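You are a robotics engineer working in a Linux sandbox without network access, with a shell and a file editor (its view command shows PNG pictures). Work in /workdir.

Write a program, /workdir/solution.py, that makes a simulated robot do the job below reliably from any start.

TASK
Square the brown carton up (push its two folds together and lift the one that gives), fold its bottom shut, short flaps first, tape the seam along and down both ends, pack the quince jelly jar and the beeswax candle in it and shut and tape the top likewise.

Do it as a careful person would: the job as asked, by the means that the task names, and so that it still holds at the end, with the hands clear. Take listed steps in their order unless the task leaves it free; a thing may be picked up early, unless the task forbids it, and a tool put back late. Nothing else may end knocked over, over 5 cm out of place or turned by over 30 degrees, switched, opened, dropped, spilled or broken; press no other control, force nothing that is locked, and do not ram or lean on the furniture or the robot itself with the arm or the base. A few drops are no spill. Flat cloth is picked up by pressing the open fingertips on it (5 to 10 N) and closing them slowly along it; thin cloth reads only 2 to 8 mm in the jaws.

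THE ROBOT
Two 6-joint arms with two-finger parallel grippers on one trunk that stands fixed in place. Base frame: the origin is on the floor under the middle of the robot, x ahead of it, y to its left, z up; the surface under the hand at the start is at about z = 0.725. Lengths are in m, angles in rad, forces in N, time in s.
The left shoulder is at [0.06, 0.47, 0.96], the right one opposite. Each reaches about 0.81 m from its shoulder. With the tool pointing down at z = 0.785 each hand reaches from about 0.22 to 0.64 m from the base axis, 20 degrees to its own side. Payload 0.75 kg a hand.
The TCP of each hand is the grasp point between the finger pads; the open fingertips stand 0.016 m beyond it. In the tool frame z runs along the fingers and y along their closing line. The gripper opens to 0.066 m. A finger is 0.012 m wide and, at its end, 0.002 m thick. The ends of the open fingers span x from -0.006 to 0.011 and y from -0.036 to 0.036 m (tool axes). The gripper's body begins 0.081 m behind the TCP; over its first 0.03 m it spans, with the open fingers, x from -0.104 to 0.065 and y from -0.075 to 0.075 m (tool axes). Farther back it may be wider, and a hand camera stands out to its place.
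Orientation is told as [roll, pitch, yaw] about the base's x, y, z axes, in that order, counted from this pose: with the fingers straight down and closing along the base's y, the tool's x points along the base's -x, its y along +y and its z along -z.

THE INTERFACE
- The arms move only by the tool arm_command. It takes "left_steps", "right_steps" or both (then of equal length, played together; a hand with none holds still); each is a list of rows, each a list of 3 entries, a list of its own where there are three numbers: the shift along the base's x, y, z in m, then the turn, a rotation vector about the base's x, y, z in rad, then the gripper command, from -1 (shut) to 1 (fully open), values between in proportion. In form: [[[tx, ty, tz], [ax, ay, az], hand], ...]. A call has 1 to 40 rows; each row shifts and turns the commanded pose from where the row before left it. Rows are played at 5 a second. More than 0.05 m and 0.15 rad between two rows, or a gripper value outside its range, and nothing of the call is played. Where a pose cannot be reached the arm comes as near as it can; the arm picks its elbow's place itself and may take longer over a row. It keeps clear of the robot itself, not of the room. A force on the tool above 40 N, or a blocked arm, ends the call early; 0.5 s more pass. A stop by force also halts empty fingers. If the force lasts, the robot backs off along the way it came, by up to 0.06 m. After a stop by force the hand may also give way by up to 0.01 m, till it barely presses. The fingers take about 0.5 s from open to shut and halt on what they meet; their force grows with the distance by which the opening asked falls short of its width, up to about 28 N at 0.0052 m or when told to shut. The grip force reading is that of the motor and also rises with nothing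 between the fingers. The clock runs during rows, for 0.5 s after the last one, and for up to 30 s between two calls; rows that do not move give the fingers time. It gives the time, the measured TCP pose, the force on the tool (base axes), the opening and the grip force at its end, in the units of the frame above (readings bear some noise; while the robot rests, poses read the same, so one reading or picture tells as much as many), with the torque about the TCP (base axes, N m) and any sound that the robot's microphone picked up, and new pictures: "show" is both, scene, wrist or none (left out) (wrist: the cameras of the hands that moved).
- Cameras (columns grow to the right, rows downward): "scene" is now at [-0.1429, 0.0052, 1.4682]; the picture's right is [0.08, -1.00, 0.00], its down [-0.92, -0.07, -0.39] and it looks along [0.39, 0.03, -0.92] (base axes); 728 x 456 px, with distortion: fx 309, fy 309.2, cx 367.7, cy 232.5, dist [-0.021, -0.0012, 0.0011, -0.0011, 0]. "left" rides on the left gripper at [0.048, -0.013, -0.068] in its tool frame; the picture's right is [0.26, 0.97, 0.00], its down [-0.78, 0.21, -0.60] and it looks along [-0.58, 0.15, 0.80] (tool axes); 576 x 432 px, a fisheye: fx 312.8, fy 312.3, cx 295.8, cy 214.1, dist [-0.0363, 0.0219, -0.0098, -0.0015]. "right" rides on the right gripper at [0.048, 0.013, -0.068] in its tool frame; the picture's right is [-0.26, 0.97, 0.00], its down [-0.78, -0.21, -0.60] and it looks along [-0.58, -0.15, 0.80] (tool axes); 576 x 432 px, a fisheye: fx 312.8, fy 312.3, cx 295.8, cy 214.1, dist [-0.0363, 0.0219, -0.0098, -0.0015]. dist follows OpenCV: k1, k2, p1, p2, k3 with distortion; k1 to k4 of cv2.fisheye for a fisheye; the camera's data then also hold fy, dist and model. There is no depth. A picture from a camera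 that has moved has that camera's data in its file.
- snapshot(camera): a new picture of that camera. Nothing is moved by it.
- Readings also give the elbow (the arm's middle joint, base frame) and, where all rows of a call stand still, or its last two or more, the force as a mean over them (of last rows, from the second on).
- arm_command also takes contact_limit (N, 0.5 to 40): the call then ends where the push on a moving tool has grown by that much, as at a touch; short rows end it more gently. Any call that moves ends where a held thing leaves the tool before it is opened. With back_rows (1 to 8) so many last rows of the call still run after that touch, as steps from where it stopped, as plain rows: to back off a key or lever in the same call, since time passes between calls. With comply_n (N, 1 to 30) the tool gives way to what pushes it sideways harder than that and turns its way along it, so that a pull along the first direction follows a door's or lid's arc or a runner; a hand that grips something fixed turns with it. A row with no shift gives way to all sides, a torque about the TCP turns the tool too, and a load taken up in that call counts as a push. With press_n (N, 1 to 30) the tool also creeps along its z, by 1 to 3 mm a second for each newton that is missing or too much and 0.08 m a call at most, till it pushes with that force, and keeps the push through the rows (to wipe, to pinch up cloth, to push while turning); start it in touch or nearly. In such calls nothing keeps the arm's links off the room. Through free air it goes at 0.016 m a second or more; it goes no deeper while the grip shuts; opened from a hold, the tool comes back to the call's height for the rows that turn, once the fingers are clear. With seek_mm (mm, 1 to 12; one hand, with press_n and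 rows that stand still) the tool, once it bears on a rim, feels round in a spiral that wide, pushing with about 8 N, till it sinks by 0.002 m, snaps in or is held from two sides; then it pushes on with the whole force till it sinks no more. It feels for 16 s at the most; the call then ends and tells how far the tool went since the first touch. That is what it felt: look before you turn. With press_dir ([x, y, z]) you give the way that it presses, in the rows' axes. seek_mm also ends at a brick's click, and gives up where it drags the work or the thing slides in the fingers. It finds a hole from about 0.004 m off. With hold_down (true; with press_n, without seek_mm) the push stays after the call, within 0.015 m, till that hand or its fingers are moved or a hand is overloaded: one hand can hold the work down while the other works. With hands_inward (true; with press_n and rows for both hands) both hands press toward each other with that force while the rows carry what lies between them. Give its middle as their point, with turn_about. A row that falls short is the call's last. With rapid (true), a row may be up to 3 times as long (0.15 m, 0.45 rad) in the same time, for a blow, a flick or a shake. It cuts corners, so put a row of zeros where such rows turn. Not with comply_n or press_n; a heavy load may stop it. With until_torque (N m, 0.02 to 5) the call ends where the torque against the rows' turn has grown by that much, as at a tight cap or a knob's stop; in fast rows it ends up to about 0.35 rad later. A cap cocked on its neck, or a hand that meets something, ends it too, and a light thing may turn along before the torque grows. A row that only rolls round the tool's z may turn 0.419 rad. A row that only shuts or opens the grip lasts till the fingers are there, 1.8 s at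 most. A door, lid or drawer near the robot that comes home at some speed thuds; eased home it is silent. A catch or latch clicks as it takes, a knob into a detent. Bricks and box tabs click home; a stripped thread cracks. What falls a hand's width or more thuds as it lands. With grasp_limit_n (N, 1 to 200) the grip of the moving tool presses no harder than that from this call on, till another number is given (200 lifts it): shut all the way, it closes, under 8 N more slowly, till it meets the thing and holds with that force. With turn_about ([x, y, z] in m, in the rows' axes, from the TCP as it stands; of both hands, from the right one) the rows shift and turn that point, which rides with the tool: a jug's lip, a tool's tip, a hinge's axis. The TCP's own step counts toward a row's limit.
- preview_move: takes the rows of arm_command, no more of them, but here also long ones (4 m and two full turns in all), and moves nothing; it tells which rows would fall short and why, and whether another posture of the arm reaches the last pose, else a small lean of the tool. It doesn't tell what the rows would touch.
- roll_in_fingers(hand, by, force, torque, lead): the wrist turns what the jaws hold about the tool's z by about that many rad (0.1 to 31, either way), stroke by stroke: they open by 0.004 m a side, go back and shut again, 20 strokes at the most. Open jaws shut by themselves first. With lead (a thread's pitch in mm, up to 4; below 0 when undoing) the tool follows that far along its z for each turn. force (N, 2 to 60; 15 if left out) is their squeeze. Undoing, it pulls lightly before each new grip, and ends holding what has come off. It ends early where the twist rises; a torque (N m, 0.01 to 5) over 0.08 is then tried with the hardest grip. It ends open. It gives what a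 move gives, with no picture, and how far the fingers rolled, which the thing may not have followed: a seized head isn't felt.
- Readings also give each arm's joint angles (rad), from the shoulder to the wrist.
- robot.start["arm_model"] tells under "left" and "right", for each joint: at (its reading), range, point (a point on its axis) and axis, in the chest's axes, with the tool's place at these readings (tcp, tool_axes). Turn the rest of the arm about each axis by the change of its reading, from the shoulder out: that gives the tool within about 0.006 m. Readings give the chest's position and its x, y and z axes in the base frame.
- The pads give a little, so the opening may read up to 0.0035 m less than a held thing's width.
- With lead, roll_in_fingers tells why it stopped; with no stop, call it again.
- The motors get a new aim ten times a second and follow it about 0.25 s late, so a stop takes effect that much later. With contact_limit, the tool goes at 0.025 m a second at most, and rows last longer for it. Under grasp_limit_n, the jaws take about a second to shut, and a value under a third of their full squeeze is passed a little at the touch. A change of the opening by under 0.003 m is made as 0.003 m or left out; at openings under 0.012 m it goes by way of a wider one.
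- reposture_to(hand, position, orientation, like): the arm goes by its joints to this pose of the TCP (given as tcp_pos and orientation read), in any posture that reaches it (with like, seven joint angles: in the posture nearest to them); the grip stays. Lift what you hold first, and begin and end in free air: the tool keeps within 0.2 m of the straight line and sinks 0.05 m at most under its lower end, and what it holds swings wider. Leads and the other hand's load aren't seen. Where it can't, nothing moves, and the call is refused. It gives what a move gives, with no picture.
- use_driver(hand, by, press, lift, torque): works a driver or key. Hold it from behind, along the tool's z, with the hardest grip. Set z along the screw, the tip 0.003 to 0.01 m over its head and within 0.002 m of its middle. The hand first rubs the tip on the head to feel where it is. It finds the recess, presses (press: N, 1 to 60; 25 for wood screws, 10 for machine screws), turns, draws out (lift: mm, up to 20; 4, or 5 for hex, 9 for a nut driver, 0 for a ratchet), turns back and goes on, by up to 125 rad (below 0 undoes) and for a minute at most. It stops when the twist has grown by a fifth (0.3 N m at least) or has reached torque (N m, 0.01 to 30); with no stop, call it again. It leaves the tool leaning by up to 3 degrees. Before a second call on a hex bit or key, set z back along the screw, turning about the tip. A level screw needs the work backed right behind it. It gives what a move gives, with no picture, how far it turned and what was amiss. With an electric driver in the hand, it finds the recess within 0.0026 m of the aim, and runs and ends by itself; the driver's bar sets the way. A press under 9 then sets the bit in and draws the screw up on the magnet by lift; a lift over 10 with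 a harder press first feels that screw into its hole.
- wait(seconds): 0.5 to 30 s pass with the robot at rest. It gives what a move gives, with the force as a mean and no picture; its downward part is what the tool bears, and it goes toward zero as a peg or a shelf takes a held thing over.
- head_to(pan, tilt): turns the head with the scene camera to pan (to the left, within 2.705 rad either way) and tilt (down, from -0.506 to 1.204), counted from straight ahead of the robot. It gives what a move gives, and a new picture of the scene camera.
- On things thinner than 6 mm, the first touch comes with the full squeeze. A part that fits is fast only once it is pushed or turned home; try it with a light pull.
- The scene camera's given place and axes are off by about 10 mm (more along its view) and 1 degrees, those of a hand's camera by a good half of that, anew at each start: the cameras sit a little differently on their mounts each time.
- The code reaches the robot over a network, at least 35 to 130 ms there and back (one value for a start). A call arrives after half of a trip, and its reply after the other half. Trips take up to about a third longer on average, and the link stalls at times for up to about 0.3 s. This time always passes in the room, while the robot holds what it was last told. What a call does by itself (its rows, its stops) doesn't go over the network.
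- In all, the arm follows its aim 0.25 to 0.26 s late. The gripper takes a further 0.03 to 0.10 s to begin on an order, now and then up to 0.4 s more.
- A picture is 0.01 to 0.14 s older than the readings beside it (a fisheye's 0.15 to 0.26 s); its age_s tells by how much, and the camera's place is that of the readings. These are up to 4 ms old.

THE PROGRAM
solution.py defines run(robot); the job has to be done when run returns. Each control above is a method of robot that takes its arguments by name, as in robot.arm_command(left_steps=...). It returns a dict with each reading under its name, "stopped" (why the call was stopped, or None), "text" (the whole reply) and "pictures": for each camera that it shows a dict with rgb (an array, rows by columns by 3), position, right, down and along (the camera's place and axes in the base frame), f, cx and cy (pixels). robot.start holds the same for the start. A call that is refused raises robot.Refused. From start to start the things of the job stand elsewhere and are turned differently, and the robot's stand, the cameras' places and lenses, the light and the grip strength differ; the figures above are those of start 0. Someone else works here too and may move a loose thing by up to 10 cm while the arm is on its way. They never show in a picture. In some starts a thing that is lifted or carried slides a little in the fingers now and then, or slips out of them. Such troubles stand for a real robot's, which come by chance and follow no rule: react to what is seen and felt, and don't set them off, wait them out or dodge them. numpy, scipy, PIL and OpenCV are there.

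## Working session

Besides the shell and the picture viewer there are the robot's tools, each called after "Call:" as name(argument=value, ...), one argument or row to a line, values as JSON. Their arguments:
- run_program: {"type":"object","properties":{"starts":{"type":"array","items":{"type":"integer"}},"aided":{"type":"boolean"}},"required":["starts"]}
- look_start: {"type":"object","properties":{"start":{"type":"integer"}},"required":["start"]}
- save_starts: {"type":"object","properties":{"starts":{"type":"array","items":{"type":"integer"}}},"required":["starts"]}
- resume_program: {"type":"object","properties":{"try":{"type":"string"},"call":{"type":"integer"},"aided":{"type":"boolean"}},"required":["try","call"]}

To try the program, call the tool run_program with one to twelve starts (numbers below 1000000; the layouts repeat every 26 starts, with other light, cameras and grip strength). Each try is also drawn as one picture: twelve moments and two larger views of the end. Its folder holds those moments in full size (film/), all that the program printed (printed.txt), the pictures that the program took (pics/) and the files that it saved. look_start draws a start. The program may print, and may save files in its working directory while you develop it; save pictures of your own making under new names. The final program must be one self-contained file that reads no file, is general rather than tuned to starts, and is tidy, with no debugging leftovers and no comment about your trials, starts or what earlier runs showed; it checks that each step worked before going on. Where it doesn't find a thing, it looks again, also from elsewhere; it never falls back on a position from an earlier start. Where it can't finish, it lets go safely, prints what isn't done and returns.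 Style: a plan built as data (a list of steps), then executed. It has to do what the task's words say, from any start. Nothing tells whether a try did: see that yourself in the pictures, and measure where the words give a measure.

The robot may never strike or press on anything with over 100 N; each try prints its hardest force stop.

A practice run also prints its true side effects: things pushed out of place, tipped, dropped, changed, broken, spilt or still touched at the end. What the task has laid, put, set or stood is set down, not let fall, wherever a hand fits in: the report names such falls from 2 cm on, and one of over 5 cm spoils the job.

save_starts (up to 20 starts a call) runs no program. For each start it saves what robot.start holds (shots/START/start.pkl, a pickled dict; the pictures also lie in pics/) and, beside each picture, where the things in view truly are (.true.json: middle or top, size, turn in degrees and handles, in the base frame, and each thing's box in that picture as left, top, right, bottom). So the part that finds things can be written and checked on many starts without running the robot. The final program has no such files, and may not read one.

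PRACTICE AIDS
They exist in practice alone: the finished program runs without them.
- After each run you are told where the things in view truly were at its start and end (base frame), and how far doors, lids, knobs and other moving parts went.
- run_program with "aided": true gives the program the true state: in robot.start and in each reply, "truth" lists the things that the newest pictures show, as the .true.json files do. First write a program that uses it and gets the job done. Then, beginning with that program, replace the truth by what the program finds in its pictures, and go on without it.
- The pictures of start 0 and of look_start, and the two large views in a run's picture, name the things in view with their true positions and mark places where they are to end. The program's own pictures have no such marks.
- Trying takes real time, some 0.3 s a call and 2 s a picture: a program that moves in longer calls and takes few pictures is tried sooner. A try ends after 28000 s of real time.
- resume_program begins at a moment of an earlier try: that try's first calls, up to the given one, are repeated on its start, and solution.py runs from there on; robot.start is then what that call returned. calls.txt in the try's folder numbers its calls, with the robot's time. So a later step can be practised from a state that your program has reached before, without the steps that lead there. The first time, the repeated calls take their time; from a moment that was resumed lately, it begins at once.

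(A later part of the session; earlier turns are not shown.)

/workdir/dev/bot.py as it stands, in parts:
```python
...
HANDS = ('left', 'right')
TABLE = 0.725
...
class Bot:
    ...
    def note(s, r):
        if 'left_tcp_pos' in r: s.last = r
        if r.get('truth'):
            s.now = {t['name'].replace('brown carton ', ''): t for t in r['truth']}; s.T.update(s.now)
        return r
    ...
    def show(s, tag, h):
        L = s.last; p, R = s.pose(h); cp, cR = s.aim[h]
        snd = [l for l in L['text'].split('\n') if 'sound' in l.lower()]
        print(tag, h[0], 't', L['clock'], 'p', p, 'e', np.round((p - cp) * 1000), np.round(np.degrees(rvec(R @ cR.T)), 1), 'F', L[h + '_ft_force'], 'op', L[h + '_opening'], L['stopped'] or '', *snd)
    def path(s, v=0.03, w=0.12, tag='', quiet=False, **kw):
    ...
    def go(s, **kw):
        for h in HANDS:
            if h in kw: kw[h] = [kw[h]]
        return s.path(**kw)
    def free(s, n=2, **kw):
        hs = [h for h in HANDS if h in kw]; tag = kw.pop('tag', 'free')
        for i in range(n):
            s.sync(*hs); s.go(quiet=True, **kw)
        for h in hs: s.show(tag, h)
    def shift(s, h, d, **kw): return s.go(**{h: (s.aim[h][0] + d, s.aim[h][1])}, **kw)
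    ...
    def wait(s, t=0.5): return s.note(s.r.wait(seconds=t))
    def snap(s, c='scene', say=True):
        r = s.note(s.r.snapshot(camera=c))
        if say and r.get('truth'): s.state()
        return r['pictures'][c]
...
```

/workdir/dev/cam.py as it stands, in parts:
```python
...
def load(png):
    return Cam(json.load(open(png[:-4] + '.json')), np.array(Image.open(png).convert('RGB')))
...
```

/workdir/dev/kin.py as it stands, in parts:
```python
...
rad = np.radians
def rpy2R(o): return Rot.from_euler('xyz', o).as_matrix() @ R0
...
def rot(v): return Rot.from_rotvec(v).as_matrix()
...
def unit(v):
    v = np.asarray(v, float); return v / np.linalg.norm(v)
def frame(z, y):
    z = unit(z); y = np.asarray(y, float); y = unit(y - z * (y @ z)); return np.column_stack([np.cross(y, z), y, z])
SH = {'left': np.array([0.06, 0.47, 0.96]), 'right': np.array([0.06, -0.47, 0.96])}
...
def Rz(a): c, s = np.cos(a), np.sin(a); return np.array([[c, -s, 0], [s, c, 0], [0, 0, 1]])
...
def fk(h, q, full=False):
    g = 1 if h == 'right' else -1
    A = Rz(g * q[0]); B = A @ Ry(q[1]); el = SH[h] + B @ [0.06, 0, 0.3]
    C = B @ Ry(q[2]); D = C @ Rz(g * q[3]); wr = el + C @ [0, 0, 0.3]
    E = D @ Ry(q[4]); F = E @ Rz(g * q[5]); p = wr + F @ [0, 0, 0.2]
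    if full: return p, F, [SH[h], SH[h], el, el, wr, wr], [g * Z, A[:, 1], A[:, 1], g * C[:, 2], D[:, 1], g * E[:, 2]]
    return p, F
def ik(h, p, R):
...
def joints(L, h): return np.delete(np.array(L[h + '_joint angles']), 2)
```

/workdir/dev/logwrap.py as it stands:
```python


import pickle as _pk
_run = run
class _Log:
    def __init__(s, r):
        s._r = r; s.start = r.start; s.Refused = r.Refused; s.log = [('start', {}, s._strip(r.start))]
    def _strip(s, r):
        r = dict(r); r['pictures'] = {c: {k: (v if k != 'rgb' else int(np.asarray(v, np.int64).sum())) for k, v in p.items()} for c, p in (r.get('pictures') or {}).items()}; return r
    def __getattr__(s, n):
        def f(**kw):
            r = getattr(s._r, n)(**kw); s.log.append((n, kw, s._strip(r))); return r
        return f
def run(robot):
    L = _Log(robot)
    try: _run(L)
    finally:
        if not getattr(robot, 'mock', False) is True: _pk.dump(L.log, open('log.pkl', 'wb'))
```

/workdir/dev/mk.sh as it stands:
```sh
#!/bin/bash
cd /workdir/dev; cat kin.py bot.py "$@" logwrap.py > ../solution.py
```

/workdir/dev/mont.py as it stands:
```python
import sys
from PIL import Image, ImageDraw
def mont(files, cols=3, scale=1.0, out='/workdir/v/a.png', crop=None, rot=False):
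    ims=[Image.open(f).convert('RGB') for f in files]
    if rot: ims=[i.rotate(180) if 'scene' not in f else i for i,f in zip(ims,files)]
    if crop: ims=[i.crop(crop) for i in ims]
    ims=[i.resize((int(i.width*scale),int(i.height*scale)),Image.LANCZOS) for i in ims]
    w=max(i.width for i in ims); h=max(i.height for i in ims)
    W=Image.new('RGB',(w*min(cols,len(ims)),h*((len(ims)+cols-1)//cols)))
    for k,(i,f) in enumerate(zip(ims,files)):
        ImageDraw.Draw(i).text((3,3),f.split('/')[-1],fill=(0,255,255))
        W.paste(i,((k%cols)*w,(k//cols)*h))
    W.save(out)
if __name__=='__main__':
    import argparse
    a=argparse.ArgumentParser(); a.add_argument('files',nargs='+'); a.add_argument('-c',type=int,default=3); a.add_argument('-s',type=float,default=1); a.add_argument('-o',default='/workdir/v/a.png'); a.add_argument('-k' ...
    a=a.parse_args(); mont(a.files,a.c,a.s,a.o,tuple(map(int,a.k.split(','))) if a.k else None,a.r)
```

View /workdir/v/a.png

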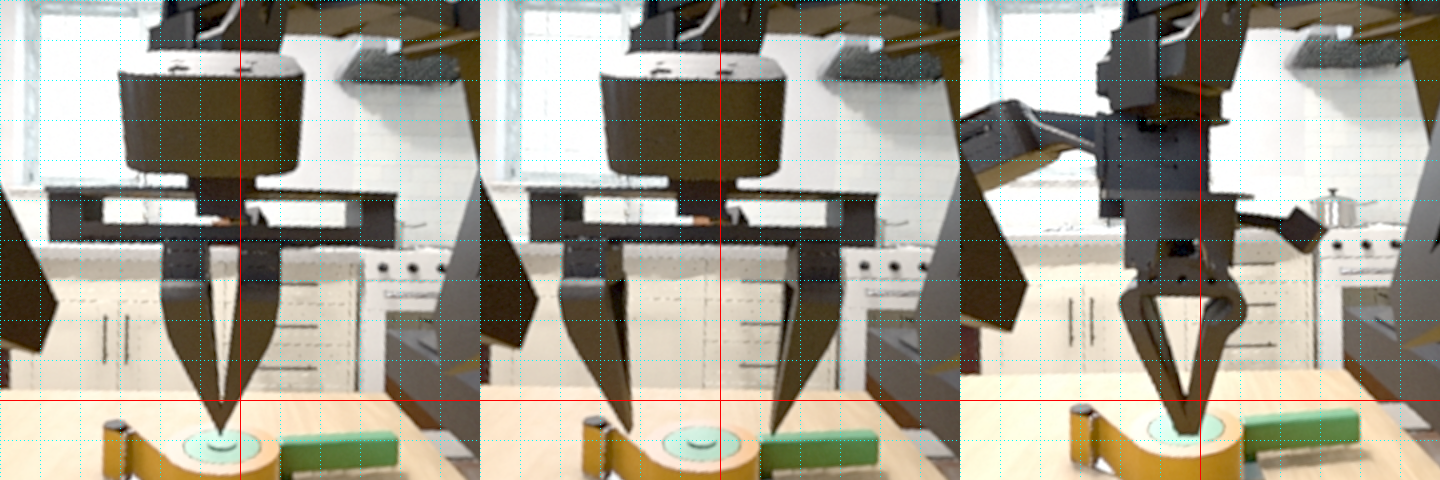

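```bash
cd /workdir; python3 - <<'E'
import json,sys
sys.path.insert(0,'dev')
from kin import *
for s in range(26):
    T={}
    for c in ('scene','left','right'):
        for t in json.load(open(f'shots/{s}/pics/000_{c}.true.json'))['things']: T[t['name']]=t
    try:
        c=np.array(T['brown carton']['centre']);A=Rz(rad(T['brown carton']['yaw']));g=T['green tape gun'];G=Rz(rad(g['yaw']))
        roll=np.array(g['centre'])+G@[.0315,.0075,0]
        loc=lambda p:((np.array(p)-c)@A)[:2]
        print(s,'yaw',T['brown carton']['yaw'],'L',(c-.1*A[:,0])[:2],'R',(c+.23*A[:,0])[:2],'roll',roll[:2],'loc',loc(roll)-[.23,0],'jar',loc(T['quince jelly jar']['centre'])+[.1,0],'can',loc(T['beeswax candle']['centre'])+[.1,0])
    except KeyError as e: print(s,e)
E
```

```text
0 yaw -75.0 L [0.3281181  0.10159258] R [ 0.41352838 -0.21716294] roll [ 0.41335118 -0.33471702] loc [ 0.11350266 -0.03059639] jar [-0.1911684  0.1535935] can [-0.20576878  0.0643308 ]
1 yaw -83.0 L [0.37581307 0.16025462] R [ 0.41602995 -0.16728561] roll [ 0.38121906 -0.36540523] loc [ 0.19240049 -0.05869612] jar [-0.16521965  0.07185776] can [-0.16217037 -0.01818502]
2 'green tape gun'
3 'green tape gun'
4 yaw -124.0 L [0.44491929 0.11590376] R [ 0.26038563 -0.15767864] roll [ 0.40637906 -0.29989022] loc [0.03626025 0.20055774] jar [-0.14900383 -0.11367539] can [-0.10282165 -0.19108474]
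5 yaw -75.0 L [0.3151181  0.15559258] R [ 0.40052838 -0.16316294] roll [ 0.3886261  -0.36505089] loc [ 0.19192825 -0.06374917] jar [-0.10709569  0.16212457] can [-0.10958732  0.0716879 ]
6 yaw -118.0 L [0.44994716 0.12729476] R [ 0.29502154 -0.16407795] roll [ 0.40590009 -0.32932094] loc [0.09384658 0.17547684] jar [-0.16818356 -0.0984255 ] can [-0.10832816 -0.16626598]
7 yaw -94.0 L [0.40697565 0.14975641] R [ 0.38395601 -0.17943973] roll [ 0.37554348 -0.37124844] loc [0.1919283  0.00498786] jar [-0.14429149  0.00998341] can [-0.1642291  -0.07762077]
8 'green tape gun'
9 yaw -56.0 L [0.34508071 0.14390376] R [ 0.52961437 -0.12967864] roll [ 0.41637873 -0.35834332] loc [ 0.12625105 -0.22174426] jar [-0.08217373  0.16268292] can [-0.12116441  0.08162907]
10 yaw -69.0 L [0.30616321 0.11335804] R [ 0.42442463 -0.1947235 ] roll [ 0.38431639 -0.36003742] loc [ 0.13996034 -0.09668748] jar [-0.11543786  0.18659991] can [-0.14115592  0.1000691 ]
11 yaw -116.0 L [0.44283711 0.0958794 ] R [ 0.29817464 -0.20072263] roll [ 0.4045 -0.3105] loc [0.05205727 0.14368784] jar [-0.1634763  -0.09624052] can [-0.1231241  -0.17669362]
12 yaw -97.0 L [0.41918693 0.13225462] R [ 0.37897005 -0.19528561] roll [ 0.37336431 -0.30995139] loc [0.11449424 0.00841029] jar [-0.18343223 -0.00558332] can [-0.18958101 -0.09499916]
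13 yaw -80.0 L [0.37463518 0.14348078] R [ 0.43193908 -0.18150578] roll [ 0.4130338  -0.35127395] loc [ 0.16390614 -0.048098  ] jar [-0.13126339  0.09358016] can [-0.16050538  0.00836334]
14 yaw -112.0 L [0.44946066 0.12871839] R [ 0.32584048 -0.17725229] roll [ 0.40423724 -0.35495694] loc [0.13539694 0.13925754] jar [-0.15767247 -0.074986  ] can [-0.11135191 -0.15226087]
15 'green tape gun'
16 yaw -62.0 L [0.30405284 0.09429476] R [ 0.45897846 -0.19707795] roll [ 0.3975 -0.3765] loc [ 0.12955788 -0.13851581] jar [-0.12727056  0.21371264] can [-0.16157647  0.13002212]
17 yaw -119.0 L [0.41748096 0.15346197] R [ 0.25749379 -0.13516253] roll [ 0.38427591 -0.29860111] loc [0.08148141 0.19012274] jar [-0.14366522 -0.06989465] can [-0.11849436 -0.15655738]
18 'green tape gun'
19 yaw -110.0 L [0.41220201 0.12896926] R [ 0.29933537 -0.1811293 ] roll [ 0.41229181 -0.27958954] loc [0.05388898 0.13981972] jar [-0.17346436 -0.05270906] can [-0.12457273 -0.12856161]
20 yaw -112.0 L [0.40046066 0.13871839] R [ 0.27684048 -0.16725229] roll [ 0.3986261  -0.35705089] loc [0.13035651 0.18401746] jar [-0.14482255 -0.03204558] can [-0.13633856 -0.12245034]
21 yaw -122.0 L [0.41999193 0.11480481] R [ 0.24511857 -0.16505106] roll [ 0.38531639 -0.28603742] loc [0.02830873 0.1830075 ] jar [-0.14285368 -0.08689701] can [-0.10024923 -0.16640085]
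22 yaw -69.0 L [0.32016321 0.16335804] R [ 0.43842463 -0.1447235 ] roll [ 0.41028544 -0.25652002] loc [ 0.09428686 -0.06633449] jar [-0.10256634  0.15595152] can [-0.13388588  0.07157091]
23 yaw -76.0 L [0.38480781 0.10502957] R [ 0.46464204 -0.21516802] roll [ 0.38021906 -0.35140523] loc [ 0.11176662 -0.11487401] jar [-0.19158299  0.0871284 ] can [-0.20826256 -0.00043753]
24 yaw -85.0 L [0.40328443 0.15861947] R [ 0.43204582 -0.17012478] roll [ 0.38637979 -0.28677818] loc [ 0.11222944 -0.05565927] jar [-0.15267264  0.04920913] can [-0.14440323 -0.0398505 ]
25 yaw -123.0 L [0.4654639  0.08086706] R [ 0.28573302 -0.19589423] roll [ 0.38593081 -0.35761801] loc [0.08106134 0.17211402] jar [-0.16961768 -0.13932087] can [-0.11527411 -0.21015008]
```

```bash
cd /workdir; cat >> dev/kin.py <<'E'
KP = np.array([43., 265, 227, 10.4, 37.1, 10.4])
def jac(h, q):
    p, F, pts, axs = fk(h, q, True)
    return np.array([np.r_[np.cross(a, p - o), a] for o, a in zip(pts, axs)]).T
E
python3 - <<'E'
import pickle,sys
sys.path.insert(0,'dev')
from kin import *
for run in ('016_start0','017_start0'):
    log=pickle.load(open(f'runs/{run}/log.pkl','rb'))
    aim={h:(np.array(log[0][2][h+'_tcp_pos']),rpy2R(log[0][2][h+'_orientation'])) for h in SH}
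    prev=None
    for n,kw,r in log:
        if n!='arm_command': continue
        for h in SH:
            q=joints(r,h); J=jac(h,q); W=np.r_[r[h+'_ft_force'],r[h+'_ft_torque']]
            if np.linalg.norm(W[:3])>8:
                tau=J.T@W; print(run,h,r['clock'],'F',W[:3],'tau',tau.round(2),'pred e',(J@(tau/KP)*[1000,1000,1000,57.3,57.3,57.3]).round(1))
E
```

```text
016_start0 left 21.1 F [-3.9 10.   8.4] tau [-1.32 -1.5   2.52 -0.36  1.77  0.05] pred e [ 4.9 20.3 -1.5  3.   1.1  0.3]
016_start0 right 21.1 F [  2.2 -11.9   0.2] tau [-4.79  0.42  1.32 -1.79 -0.03 -0.05] pred e [ 31.6 -64.4 -10.2  -6.8  -3.3   0.3]
016_start0 left 22.8 F [-7.3 13.5 14.8] tau [-1.11 -3.26  3.2  -0.25  2.62  0.09] pred e [-0.9 21.3  0.4  3.5  2.2  0.6]
016_start0 right 22.8 F [  2.6 -20.5   3.3] tau [-8.09 -0.46  2.03 -3.1   0.65 -0.14] pred e [  57.4 -113.8  -15.8  -12.6   -5.8    0.2]
017_start0 left 32.7 F [-2.3  7.8  1. ] tau [-1.5   0.6   2.38 -0.17  0.83  0.14] pred e [ 6.9 17.7 -3.8  1.8  1.   1.9]
017_start0 right 32.7 F [  0.2 -11.3   1.7] tau [-4.29 -0.36  1.48 -1.5   0.74 -0.06] pred e [ 37.4 -60.1  -7.7  -6.6  -3.1  -1.2]
017_start0 left 33.9 F [-3.6  8.8  5. ] tau [-1.42 -1.06  1.94  0.05  0.84  0.22] pred e [ 5.8 13.8 -0.5  0.9  1.4  3.2]
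017_start0 right 33.9 F [  1.1 -14.3   1.8] tau [-5.74 -0.34  1.75 -2.02  0.85 -0.11] pred e [ 51.9 -80.8  -9.9  -8.9  -4.5  -1.6]
017_start0 left 35.1 F [-4.5 10.4  9.1] tau [-1.69 -2.75  1.55  0.23  0.85  0.34] pred e [ 7.9 12.5  2.9  0.2  1.7  5. ]
017_start0 right 35.1 F [  1.1 -18.7   2. ] tau [-7.48 -0.16  2.56 -2.67  1.32 -0.13] pred e [  67.6 -107.6  -13.8  -12.    -5.7   -2.2]
017_start0 right 39.0 F [-1.6 -9.   1.3] tau [-2.99 -0.1   1.68 -0.99  1.1  -0.01] pred e [ 24.3 -44.8  -6.3  -5.1  -1.2  -1.3]
```

```bash
cd /workdir; cat > dev/stiff.py <<'E'
import pickle,sys,glob
sys.path.insert(0,'/workdir/dev')
from kin import *
D=[]
for run in sys.argv[1:]:
    log=pickle.load(open(f'/workdir/runs/{run}/log.pkl','rb'))
    pose=lambda r,h:(np.array(r[h+'_tcp_pos']),rpy2R(r[h+'_orientation']))
    aim={h:pose(log[0][2],h) for h in SH}
    for n,kw,r in log:
        if n!='arm_command': continue
        for h in SH:
            for t,a,g in kw.get(h+'_steps') or []: aim[h]=aim[h][0]+t,rot(a)@aim[h][1]
            if r['stopped']:
                if h+'_steps' in kw: aim[h]=pose(r,h)
                continue
            q=joints(r,h); J=jac(h,q); W=np.r_[r[h+'_ft_force'],r[h+'_ft_torque']]
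            near=lambda P:min(ik(h,*P),key=lambda x:np.abs(x-q).sum())
            D.append(np.r_[J.T@W,near(pose(r,h))-near(aim[h])])
D=np.array(D)
for j in range(6):
    t,d=D[:,j],D[:,6+j]; k=(t@t)/(t@d); print(j,'k',round(k,1),'res mrad',np.std(d-t/k).round(4)*1000,'range tau',np.abs(t).max().round(2), np.corrcoef(t,d)[0,1].round(2))
E
python3 dev/stiff.py 016_start0 017_start0
```

```text
0 k 63.2 res mrad 9.799999999999999 range tau 8.09 0.95
1 k 243.5 res mrad 8.4 range tau 3.26 0.29
2 k 270.8 res mrad 8.3 range tau 3.2 -0.1
3 k 81.2 res mrad 9.700000000000001 range tau 3.1 0.7
4 k 147.7 res mrad 8.6 range tau 2.62 0.29
5 k 9.1 res mrad 12.4 range tau 0.34 0.6
```

```bash
cd /workdir; sed -i 's/^KP = .*/KP = np.array([70., 250, 250, 80, 120, 15])/' dev/kin.py; cat >> dev/bot.py <<'E'
    
def lean(b, h, pose, F):
    """aim that makes the hand at pose push with F"""
    J = jac(h, joints(b.last, h)); d = J @ (J.T @ np.r_[F, 0, 0, 0] / KP)
    return pose[0] + d[:3], rot(d[3:]) @ pose[1]
E
cat > dev/e13.py <<'E'
def run(robot):
    b = Bot(robot)
    b.note(robot.head_to(pan=0.0, tilt=0.95))
    def fr():
        c = np.array(b.T['brown carton']['centre']); A = Rz(rad(b.T['brown carton']['yaw'] + 90)); c[2] = TABLE
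        return c, -A[:, 1], A[:, 0]
    c, ex, ey = fr()
    tl, tr = rad(33), rad(38)
    RL = frame(np.sin(tl) * ex - np.cos(tl) * Z, -ex); RR = frame(-np.sin(tr) * ex - np.cos(tr) * Z, -ex)
    def L(x, z): return c + x * ex + z * Z - RL @ [0, 0, 0.016], RL, -1
    def R(x, z): return c + x * ex + z * Z - RR @ [0, 0, 0.016], RR, -1
    b.free(n=1, left=L(-.11, .15), right=R(.25, .15))
    b.snap(); c, ex, ey = fr()
    b.free(left=L(-.11, .02), right=R(.245, .02))
    for h in HANDS:
        b.shift(h, -0.04 * Z, v=0.004, contact_limit=4, tag='touch')
        b.wait(); b.show('rest', h)
    b.snap(); b.snap('left', False); b.snap('right', False)
E
dev/mk.sh e13.py; python3 dev/mock.py shots/1 | grep -E '!!!|Error'
```

```text
(no output)
```

Call:
run_program(
  starts=[1],
  aided=true,
)

```text
start 1: the program ran to its end; ended at 14 s after 12 calls; force stops 0; side effects: none; picture: runs/019_start1/film.png
truly, at the start (base frame, m): brown carton middle [0.388, 0.061, 0.727], turned -83.0 degrees; quince jelly jar middle [0.427, 0.333, 0.763], turned -81.0 degrees; brown carton inside top [0.344, 0.055, 0.793], turned -83.0 degrees; beeswax candle middle [0.338, 0.319, 0.76], turned 9.0 degrees; brown carton back bottom flap middle [0.322, -0.079, 0.735], turned to 0.0 degrees (shut 90.0, open 0.0); brown carton back wall middle [0.405, -0.068, 0.735], turned to 178.0 degrees (shut 90.0, open 0.0); brown carton front bottom flap middle [0.305, 0.05, 0.727], turned to 0.0 degrees (shut 90.0, open 0.0); brown carton left bottom flap middle [0.304, 0.085, 0.733], turned to 0.0 degrees (shut 90.0, open 0.0); brown carton back top flap middle [0.488, -0.057, 0.735], turned to 0.0 degrees (shut 90.0, open 0.0); brown carton left wall middle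 [0.384, 0.096, 0.733], turned to 2.0 degrees (shut 90.0, open 0.0); brown carton front top flap middle [0.471, 0.072, 0.727], turned to 0.0 degrees (shut 90.0, open 0.0); brown carton left top flap middle [0.463, 0.106, 0.733], turned to 0.0 degrees (shut 90.0, open 0.0); gift tray middle [0.383, 0.326, 0.732], turned -81.0 degrees; green tape gun middle [0.35, -0.374, 0.754], turned 2.0 degrees; carton leaflet middle [0.774, -0.034, 0.858], turned -77.0 degrees
truly, at the end (base frame, m): brown carton middle [0.388, 0.061, 0.727], turned -83.0 degrees; quince jelly jar middle [0.427, 0.333, 0.763], turned -81.0 degrees; brown carton inside top [0.344, 0.055, 0.793], turned -83.0 degrees; beeswax candle middle [0.338, 0.319, 0.76], turned 9.0 degrees; brown carton left wall middle [0.384, 0.096, 0.733], turned to 2.0 degrees (shut 90.0, open 0.0); brown carton right wall middle [0.409, -0.103, 0.729], turned to 2.0 degrees (shut 90.0, open 0.0); brown carton left bottom flap middle [0.304, 0.085, 0.733], turned to 0.0 degrees (shut 90.0, open 0.0); brown carton left top flap middle [0.463, 0.106, 0.733], turned to 0.0 degrees (shut 90.0, open 0.0); brown carton right bottom flap middle [0.33, -0.113, 0.729], turned to -0.0 degrees (shut 90.0, open 0.0); brown carton back wall middle [0.405, -0.068, 0.735], turned to 178.0 degrees (shut 90.0, open 0.0); brown carton front bottom flap middle [0.305, 0.05, 0.727], turned to 0.0 degrees (shut 90.0, open 0.0); brown carton front top flap middle [0.471, 0.072, 0.727], turned to 0.0 degrees (shut 90.0, open 0.0); brown carton back top flap middle [0.488, -0.057, 0.735], turned to 0.0 degrees (shut 90.0, open 0.0); brown carton back bottom flap middle [0.322, -0.079, 0.735], turned to 0.0 degrees (shut 90.0, open 0.0); gift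 tray middle [0.383, 0.326, 0.732], turned -81.0 degrees; green tape gun middle [0.35, -0.374, 0.754], turned 2.0 degrees
truly, parts that move: brown carton back bottom flap turns from 90 (shut) to 0 (open) degrees: 0 at the start, 0 to 0 on the way, 0 at the end; brown carton back wall turns from 90 (shut) to 0 (open) degrees: 178 at the start, 178 to 178 on the way, 178 at the end; brown carton front bottom flap turns from 90 (shut) to 0 (open) degrees: 0 at the start, 0 to 0 on the way, 0 at the end; brown carton left bottom flap turns from 90 (shut) to 0 (open) degrees: 0 at the start, 0 to 0 on the way, 0 at the end; brown carton back top flap turns from 90 (shut) to 0 (open) degrees: 0 at the start, 0 to 0 on the way, 0 at the end; brown carton left wall turns from 90 (shut) to 0 (open) degrees: 2 at the start, 2 to 2 on the way, 2 at the end; brown carton front top flap turns from 90 (shut) to 0 (open) degrees: 0 at the start, 0 to 0 on the way, 0 at the end; brown carton left top flap turns from 90 (shut) to 0 (open) degrees: 0 at the start, 0 to 0 on the way, 0 at the end
free l t 3.8 p [0.373 0.18  0.891] e [-1.  1.  3.] [ 0.6 -0.6  0.4] F [0.9, -0.6, 1.4] op 0.0 
free r t 3.8 p [ 0.419 -0.198  0.896] e [-0. -1.  8.] [ 1.  -0.5 -0.4] F [-0.1, 0.1, 0.4] op 0.0 
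   TRUE bbf=0 btf=0 bw=178 fbf=0 ftf=0 gun [0.35, -0.374, 0.754] y2.0 t0 lbf=0 ltf=0 lw=2 ton [0.388, 0.061, 0.727] y-83.0 t0
free l t 6.4 p [0.371 0.18  0.756] e [-2.  1. -2.] [0.1 0.4 0.1] F [-0.9, -0.4, 0.9] op 0.0 
free r t 6.4 p [ 0.419 -0.191  0.757] e [ 0.  1. -1.] [-0.1 -0.1 -0.1] F [-1.8, -1.0, 1.4] op 0.0 
touch l t 8.5 p [0.371 0.18  0.735] e [-3.  1. 16.] [-0.1  0.6  0.2] F [-0.3, 1.0, 4.7] op 0.0 stopped in row 8 (left hand): the force on the tool changed by as much as was asked; the commanded pose now lies on the row's line, as far along as the tool got
rest l t 9.6 p [0.371 0.18  0.735] e [0. 0. 0.] [-0.   0.  -0.1] F [-2.9, 0.8, 6.2] op 0.0 
touch r t 12.1 p [ 0.418 -0.192  0.732] e [-1.  0. 15.] [-0.   0.1 -0.2] F [-1.0, -1.2, 7.2] op 0.0 stopped in row 9 (right hand): the force on the tool changed by as much as was asked; the commanded pose now lies on the row's line, as far along as the tool got
rest r t 13.2 p [ 0.418 -0.192  0.732] e [-0.  0.  0.] [ 0.1  0.  -0. ] F [-1.2, -0.6, 5.9] op 0.0 
   TRUE bbf=0 btf=0 bw=178 fbf=0 ftf=0 gun [0.35, -0.374, 0.754] y2.0 t0 lbf=0 ltf=0 lw=2 ton [0.388, 0.061, 0.727] y-83.0 t0
```

```bash
cd /workdir; cat > dev/e14.py <<'E'
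def run(robot):
    b = Bot(robot); b.snap()
    A = Rz(rad(b.T['brown carton']['yaw'] + 90)); ex = -A[:, 1]
    L0, R0_ = b.pose('left'), b.pose('right')
    for hl, hr in ((4, 7), (4, 10), (4, 13), (7, 10)):
        print('=====', hl, hr)
        b.free(left=(L0[0] + hl * 1e-3 * Z, L0[1]), right=(R0_[0] + hr * 1e-3 * Z, R0_[1]), v=.01)
        L = b.aim['left'][0] + 0.010 * ex, L0[1]; R = b.aim['right'][0] - 0.015 * ex, R0_[1]
        b.go(left=L, right=R, v=.005, quiet=True)
        b.go(left=lean(b, 'left', L, 5 * ex), right=lean(b, 'right', R, -5 * ex), v=.005); b.snap('left', False); b.snap('right', False)
        L = b.pose('left'); R = b.pose('right'); R = R[0] + .012 * Z, R[1]
        for F in (12, 18, 24):
            b.go(left=lean(b, 'left', L, F * ex), right=lean(b, 'right', R, -F * ex), v=.005, tag=f'F{F}'); b.snap()
            if b.T['left wall']['now'] > 10: return
        b.go(left=L, right=R, v=.01, quiet=True)
E
dev/mk.sh e14.py
```

```text
(no output)
```

Call:
resume_program(
  try="runs/019_start1",
  call=12,
  aided=true,
)

```text
start 1: the program ran to its end; ended at 58 s after 53 calls; force stops 0; side effects: none; picture: runs/020_start1/film.png
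truly, at the start (base frame, m): brown carton middle [0.388, 0.061, 0.727], turned -83.0 degrees; quince jelly jar middle [0.427, 0.333, 0.763], turned -81.0 degrees; brown carton inside top [0.344, 0.055, 0.793], turned -83.0 degrees; beeswax candle middle [0.338, 0.319, 0.76], turned 9.0 degrees; brown carton back bottom flap middle [0.322, -0.079, 0.735], turned to 0.0 degrees (shut 90.0, open 0.0); brown carton back wall middle [0.405, -0.068, 0.735], turned to 178.0 degrees (shut 90.0, open 0.0); brown carton front bottom flap middle [0.305, 0.05, 0.727], turned to 0.0 degrees (shut 90.0, open 0.0); brown carton left bottom flap middle [0.304, 0.085, 0.733], turned to 0.0 degrees (shut 90.0, open 0.0); brown carton back top flap middle [0.488, -0.057, 0.735], turned to 0.0 degrees (shut 90.0, open 0.0); brown carton left wall middle [0.384, 0.096, 0.733], turned to 2.0 degrees (shut 90.0, open 0.0); brown carton front top flap middle [0.471, 0.072, 0.727], turned to 0.0 degrees (shut 90.0, open 0.0); brown carton left top flap middle [0.463, 0.106, 0.733], turned to 0.0 degrees (shut 90.0, open 0.0); gift tray middle [0.383, 0.326, 0.732], turned -81.0 degrees; green tape gun middle [0.35, -0.374, 0.754], turned 2.0 degrees; carton leaflet middle [0.774, -0.034, 0.858], turned -77.0 degrees
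truly, at the end (base frame, m): brown carton middle [0.387, 0.04, 0.727], turned -79.0 degrees; quince jelly jar middle [0.427, 0.333, 0.763], turned -81.0 degrees; brown carton inside top [0.343, 0.031, 0.793], turned -79.0 degrees; beeswax candle middle [0.338, 0.319, 0.76], turned 9.0 degrees; brown carton right bottom flap middle [0.341, -0.138, 0.729], turned to -0.0 degrees (shut 90.0, open 0.0); brown carton back wall middle [0.412, -0.087, 0.735], turned to 178.0 degrees (shut 90.0, open 0.0); brown carton left wall middle [0.38, 0.074, 0.733], turned to 2.0 degrees (shut 90.0, open 0.0); brown carton back bottom flap middle [0.33, -0.104, 0.735], turned to 0.0 degrees (shut 90.0, open 0.0); brown carton left top flap middle [0.458, 0.09, 0.733], turned to 0.0 degrees (shut 90.0, open 0.0); brown carton left bottom flap middle [0.301, 0.059, 0.733], turned to 0.0 degrees (shut 90.0, open 0.0); brown carton back top flap middle [0.495, -0.071, 0.735], turned to 0.0 degrees (shut 90.0, open 0.0); brown carton front top flap middle [0.469, 0.057, 0.727], turned to 0.2 degrees (shut 90.0, open 0.0); brown carton front bottom flap middle [0.304, 0.023, 0.727], turned to 0.0 degrees (shut 90.0, open 0.0); gift tray middle [0.383, 0.326, 0.732], turned -81.0 degrees; green tape gun middle [0.35, -0.374, 0.754], turned 2.0 degrees; carton leaflet middle [0.774, -0.034, 0.858], turned -77.0 degrees
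truly, parts that move: brown carton back bottom flap turns from 90 (shut) to 0 (open) degrees: 0 at the start, 0 to 0 on the way, 0 at the end; brown carton back wall turns from 90 (shut) to 0 (open) degrees: 178 at the start, 172.5 to 178 on the way, 178 at the end; brown carton front bottom flap turns from 90 (shut) to 0 (open) degrees: 0 at the start, 0 to 0 on the way, 0 at the end; brown carton left bottom flap turns from 90 (shut) to 0 (open) degrees: 0 at the start, 0 to 0 on the way, 0 at the end; brown carton back top flap turns from 90 (shut) to 0 (open) degrees: 0 at the start, 0 to 0 on the way, 0 at the end; brown carton left wall turns from 90 (shut) to 0 (open) degrees: 2 at the start, 2 to 7.5 on the way, 2 at the end; brown carton front top flap turns from 90 (shut) to 0 (open) degrees: 0 at the start, 0 to 0.2 on the way, 0.2 at the end; brown carton left top flap turns from 90 (shut) to 0 (open) degrees: 0 at the start, 0 to 0 on the way, 0 at the end
0.9 0.8 0.7] F [-1.3, 1.3, 1.2] op 0.0 
 r t 40.2 p [ 0.411 -0.174  0.744] e [ 1. -9. -3.] [-0.4  0.5 -1. ] F [-1.0, -2.6, 1.7] op 0.0 
F12 l t 42.1 p [0.355 0.158 0.738] e [-3.  6. -5.] [0.9 0.7 0.5] F [-1.2, 0.8, -0.1] op 0.0 
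F12 r t 42.1 p [ 0.389 -0.152  0.746] e [ -5.  -4. -14.] [-1.1  1.2 -0.1] F [1.3, 0.7, -2.7] op 0.0 
   TRUE bbf=0 btf=0 bw=178 fbf=0 ftf=0 gun [0.35, -0.374, 0.754] y2.0 t0 lbf=0 ltf=0 lw=2 rbf=-0 rw=2 ton [0.386, 0.044, 0.727] y-79.0 t0
F18 l t 43.5 p [0.349 0.151 0.739] e [-5.  8. -8.] [1.2 1.  0.4] F [-1.0, 1.0, 0.3] op 0.0 
F18 r t 43.5 p [ 0.382 -0.143  0.75 ] e [ -3.  -5. -13.] [-1.1  1.5 -0.1] F [2.7, 0.9, -1.9] op 0.0 
   TRUE bbf=0 btf=0 bw=178 fbf=0 ftf=0 gun [0.35, -0.374, 0.754] y2.0 t0 lbf=0 ltf=0 lw=2 rbf=-0 rw=2 ton [0.384, 0.039, 0.727] y-77.0 t0
F24 l t 44.8 p [0.345 0.143 0.741] e [ -6.   8. -10.] [1.5 1.1 0.3] F [-1.1, 0.8, -0.8] op 0.0 
F24 r t 44.8 p [ 0.373 -0.132  0.752] e [ -4.  -5. -14.] [-1.1  1.6 -0.2] F [1.6, 1.7, -2.3] op 0.0 
   TRUE bbf=0 btf=0 bw=178 fbf=0 ftf=0 gun [0.35, -0.374, 0.754] y2.0 t0 lbf=0 ltf=0 lw=2 rbf=-0 rw=2 ton [0.385, 0.033, 0.727] y-76.0 t0
===== 7 10
free l t 48.7 p [0.372 0.184 0.739] e [ 1.  5. -3.] [-0.   0.1  0.3] F [2.5, -1.8, -2.4] op 0.0 
free r t 48.7 p [ 0.42  -0.191  0.745] e [2. 1. 3.] [ 0.3 -0.8 -0.1] F [-0.2, 0.2, 0.8] op 0.0 
 l t 51.0 p [0.366 0.169 0.742] e [-2.  8. -3.] [0.4 0.5 0.4] F [-0.7, 1.1, -0.6] op 0.0 
 r t 51.0 p [ 0.411 -0.169  0.744] e [ 1. -4.  0.] [ 0.   0.2 -0.5] F [-1.5, -1.4, 2.4] op 0.0 
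F12 l t 53.2 p [0.357 0.158 0.743] e [-1.  8. -5.] [0.6 0.6 0.7] F [0.0, 0.4, -1.4] op 0.0 
F12 r t 53.2 p [ 0.39  -0.147  0.749] e [ -3.  -4. -12.] [-0.8  1.  -0.3] F [0.8, 1.2, -2.3] op 0.0 
   TRUE bbf=0 btf=0 bw=178 fbf=0 ftf=0 gun [0.35, -0.374, 0.754] y2.0 t0 lbf=0 ltf=0 lw=2 rbf=-0 ton [0.387, 0.04, 0.727] y-79.0 t0
F18 l t 54.5 p [0.351 0.15  0.746] e [-3.  9. -6.] [0.7 0.8 0.6] F [0.5, 0.2, -1.7] op 0.0 
F18 r t 54.5 p [ 0.382 -0.137  0.753] e [ -2.  -4. -10.] [-0.7  1.  -0.2] F [2.0, 0.5, -2.9] op 0.0 
   TRUE bbf=0 btf=0 bw=178 fbf=0 ftf=0 gun [0.35, -0.374, 0.754] y2.0 t0 lbf=0 ltf=0 lw=2 rbf=-0 ton [0.387, 0.04, 0.727] y-79.0 t0
F24 l t 55.8 p [0.347 0.142 0.749] e [-2.  9. -7.] [0.8 0.8 0.7] F [-0.5, 0.2, -1.4] op 0.0 
F24 r t 55.8 p [ 0.373 -0.126  0.755] e [ -2.  -4. -11.] [-0.9  1.2 -0.4] F [1.8, 1.0, -2.4] op 0.0 
   TRUE bbf=0 btf=0 bw=178 fbf=0 ftf=0 gun [0.35, -0.374, 0.754] y2.0 t0 lbf=0 ltf=0 lw=2 rbf=-0 ton [0.387, 0.04, 0.727] y-79.0 t0
```

```bash
cd /workdir; head -36 runs/020_start1/printed.txt | cut -c1-190 | sed 's/gun.*t0 lbf/lbf/'; python3 dev/mont.py $(ls runs/020_start1/pics/*[t].png | head -6) -c 3 -r -s 1.6 -k 170,200,420,400
```

```text
   TRUE bbf=0 btf=0 bw=178 fbf=0 ftf=0 lbf=0 ltf=0 lw=2 rbf=-0 rw=2 ton [0.388, 0.061, 0.727] y-83.0 t0
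===== 4 7
free l t 15.2 p [0.37  0.181 0.737] e [-1.  1. -3.] [ 0.4  0.2 -0. ] F [1.5, -1.1, -2.6] op 0.0 
free r t 15.2 p [ 0.418 -0.191  0.738] e [-1.  1. -1.] [-0.1 -0.   0.6] F [2.5, 1.1, -2.7] op 0.0 
 l t 17.6 p [0.37  0.174 0.738] e [ 2. 12. -4.] [0.8 0.8 1.1] F [-1.5, 6.5, -0.3] op 0.0 
 r t 17.6 p [ 0.416 -0.182  0.739] e [  7. -16.  -2.] [-0.7  0.2 -1.6] F [1.1, -6.3, -0.1] op 0.0 
F12 l t 19.4 p [0.368 0.174 0.738] e [ 7. 19. -7.] [1.3 0.8 2.1] F [-0.7, 11.1, 0.0] op 0.0 
F12 r t 19.4 p [ 0.417 -0.18   0.75 ] e [ 18. -25.  -5.] [-0.8 -0.4 -2.9] F [2.9, -10.7, -1.7] op 0.0 
   TRUE bbf=0 btf=0 bw=177 fbf=0 ftf=0 lbf=0 ltf=0 lw=3 rbf=-0 rw=3 ton [0.389, 0.059, 0.73] y-82.0 t2
F18 l t 20.9 p [0.368 0.173 0.738] e [ 11.  29. -10.] [1.9 0.8 3.2] F [-2.2, 19.0, -0.3] op 0.0 
F18 r t 20.9 p [ 0.415 -0.18   0.75 ] e [ 25. -38.  -7.] [-1.5  0.  -4.4] F [2.0, -18.1, -0.6] op 0.0 
   TRUE bbf=0 btf=0 bw=173 fbf=0 ftf=0 lbf=0 ltf=0 lw=7 rbf=-0 rw=7 ton [0.388, 0.059, 0.727] y-82.0 t0
F24 l t 22.4 p [0.367 0.173 0.738] e [ 14.  38. -13.] [2.4 1.3 3.9] F [-4.7, 25.0, 0.4] op 0.0 
F24 r t 22.4 p [ 0.417 -0.179  0.751] e [ 35. -51.  -8.] [-2.  -0.2 -5.9] F [3.6, -23.9, -0.4] op 0.0 
   TRUE bbf=0 btf=0 bw=172 fbf=0 ftf=0 lbf=0 ltf=0 lw=8 rbf=-0 rw=8 ton [0.388, 0.059, 0.727] y-82.0 t0
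===== 4 10
free l t 26.3 p [0.371 0.18  0.739] e [-0.  1. -0.] [ 0.1  0.  -0.1] F [1.5, -1.0, -2.4] op 0.0 
free r t 26.3 p [ 0.421 -0.192  0.747] e [2. 0. 5.] [ 0.3 -0.7 -0.1] F [-1.9, 0.5, 0.5] op 0.0 
 l t 28.7 p [0.368 0.168 0.742] e [-1.  6. -0.] [0.4 0.3 0.7] F [-0.5, 1.1, -0.2] op 0.0 
 r t 28.7 p [ 0.41  -0.168  0.746] e [ 1. -2.  2.] [-0.  -0.4 -0.3] F [-0.5, -0.1, 1.4] op 0.0 
F12 l t 30.9 p [0.358 0.152 0.745] e [-1.  4. -3.] [0.4 0.3 0.7] F [1.3, -0.7, -1.9] op 0.0 
F12 r t 30.9 p [ 0.391 -0.145  0.755] e [-1. -3. -8.] [-0.4  0.7 -0.2] F [2.1, 2.4, -1.5] op 0.0 
   TRUE bbf=0 btf=0 bw=178 fbf=0 ftf=0 lbf=0 ltf=0 lw=2 rbf=-0 rw=2 ton [0.388, 0.048, 0.727] y-81.0 t0
F18 l t 32.2 p [0.353 0.145 0.748] e [-2.  6. -4.] [0.7 0.6 0.7] F [0.2, -1.0, -0.9] op 0.0 
F18 r t 32.2 p [ 0.382 -0.134  0.758] e [-2. -3. -7.] [-0.5  0.6 -0.3] F [3.0, 1.5, -2.3] op 0.0 
   TRUE bbf=0 btf=0 bw=178 fbf=0 ftf=0 lbf=0 ltf=0 lw=2 rbf=-0 rw=2 ton [0.388, 0.048, 0.727] y-81.0 t0
F24 l t 33.5 p [0.348 0.137 0.751] e [-2.  7. -5.] [0.8 0.5 0.6] F [0.3, -0.7, -1.3] op 0.0 
F24 r t 33.5 p [ 0.373 -0.125  0.759] e [-2. -5. -9.] [-0.8  0.9 -0.1] F [1.6, 1.3, -2.3] op 0.0 
   TRUE bbf=0 btf=0 bw=178 fbf=0 ftf=0 lbf=0 ltf=0 lw=2 rbf=-0 rw=2 ton [0.388, 0.048, 0.727] y-81.0 t0
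===== 4 13
free l t 37.8 p [0.37  0.181 0.739] e [-1.  1. -1.] [ 0.3  0.1 -0. ] F [-0.9, 0.3, 1.8] op 0.0 
free r t 37.8 p [ 0.419 -0.193  0.745] e [ 0. -1. -0.] [-0.2 -0.   0. ] F [0.0, 0.2, 1.8] op 0.0 
 l t 40.2 p [0.367 0.172 0.737] e [-2. 10. -5.] [0.9 0.8 0.7] F [-1.3, 1.3, 1.2] op 0.0 
 r t 40.2 p [ 0.411 -0.174  0.744] e [ 1. -9. -3.] [-0.4  0.5 -1. ] F [-1.0, -2.6, 1.7] op 0.0 
F12 l t 42.1 p [0.355 0.158 0.738] e [-3.  6. -5.] [0.9 0.7 0.5] F [-1.2, 0.8, -0.1] op 0.0 
F12 r t 42.1 p [ 0.389 -0.152  0.746] e [ -5.  -4. -14.] [-1.1  1.2 -0.1] F [1.3, 0.7, -2.7] op 0.0 
```

View /workdir/v/a.png

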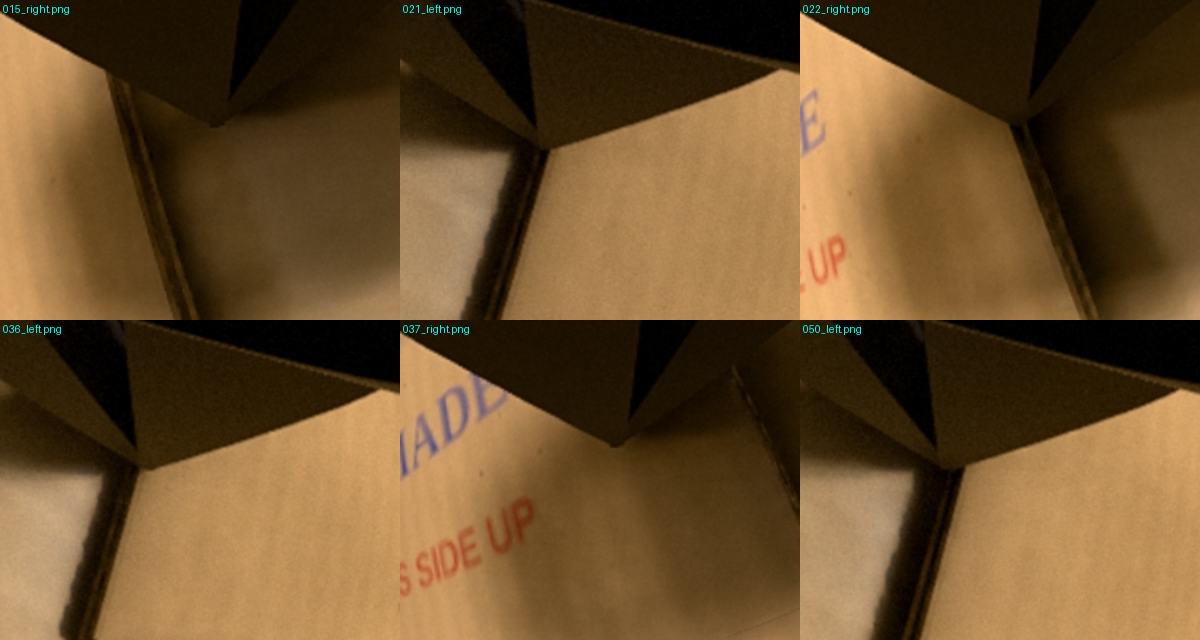

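```bash
cd /workdir; cat > dev/e15.py <<'E'
def run(robot):
    b = Bot(robot); b.snap()
    A = Rz(rad(b.T['brown carton']['yaw'] + 90)); ex = -A[:, 1]; ey = A[:, 0]
    L0, R0_ = b.pose('left'), b.pose('right')
    hl, hr = 4, 7
    b.free(left=(L0[0] + hl * 1e-3 * Z, L0[1]), right=(R0_[0] + hr * 1e-3 * Z, R0_[1]), v=.01)
    L = b.aim['left'][0] + 0.010 * ex, L0[1]; R = b.aim['right'][0] - 0.015 * ex, R0_[1]
    b.go(left=L, right=R, v=.005, quiet=True)
    b.go(left=lean(b, 'left', L, 5 * ex), right=lean(b, 'right', R, -5 * ex), v=.005)
    L = b.pose('left'); R = b.pose('right')
    tl = L[0] + L[1] @ [0, 0, .016]; tr = R[0] + R[1] @ [0, 0, .016]
    for th, F in ((7, 18), (14, 16), (25, 8), (45, 6), (70, 5), (90, 5), (105, 5), (115, 5)):
        t = rad(th); sh = 0.08 * np.clip((th - 25) / 45, 0, 1) * ex
        RL = rot(ey * -rad(32) * np.clip((th - 45) / 60, 0, 1)) @ L[1]
        d = unit(.2 * ex + .13 * (np.cos(t) * ex + np.sin(t) * Z))
        pl = tl + sh + 0.06 * np.clip((th - 70) / 40, 0, 1) * Z * 0 - RL @ [0, 0, .016]
        if th > 70: RL = rot(ey * -rad(15)) @ L[1]; pl = tl + sh - RL @ [0, 0, .016]
        pr = R[0] + sh + .13 * (np.cos(t) - 1) * ex + .13 * (np.sin(t) - .035) * Z
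        b.go(left=lean(b, 'left', (pl, RL), F * ex), right=lean(b, 'right', (pr, R[1]), -F * d), v=.008, tag=f'th{th}'); b.snap()
    for i in range(5):
        b.shift('right', 0.02 * ex, v=.008, quiet=True); b.snap()
    b.wait(10); b.snap()
E
dev/mk.sh e15.py;  python3 dev/mock.py runs/019_start1 -1 | grep -E '!!!|Error'; python3 -c "
import sys; sys.path.insert(0,'dev')
from kin import *
print(rot(X*-rad(15))@np.array([0,-.5,-.86]))"
```

```text
[ 0.         -0.70554729 -0.70128669]
```

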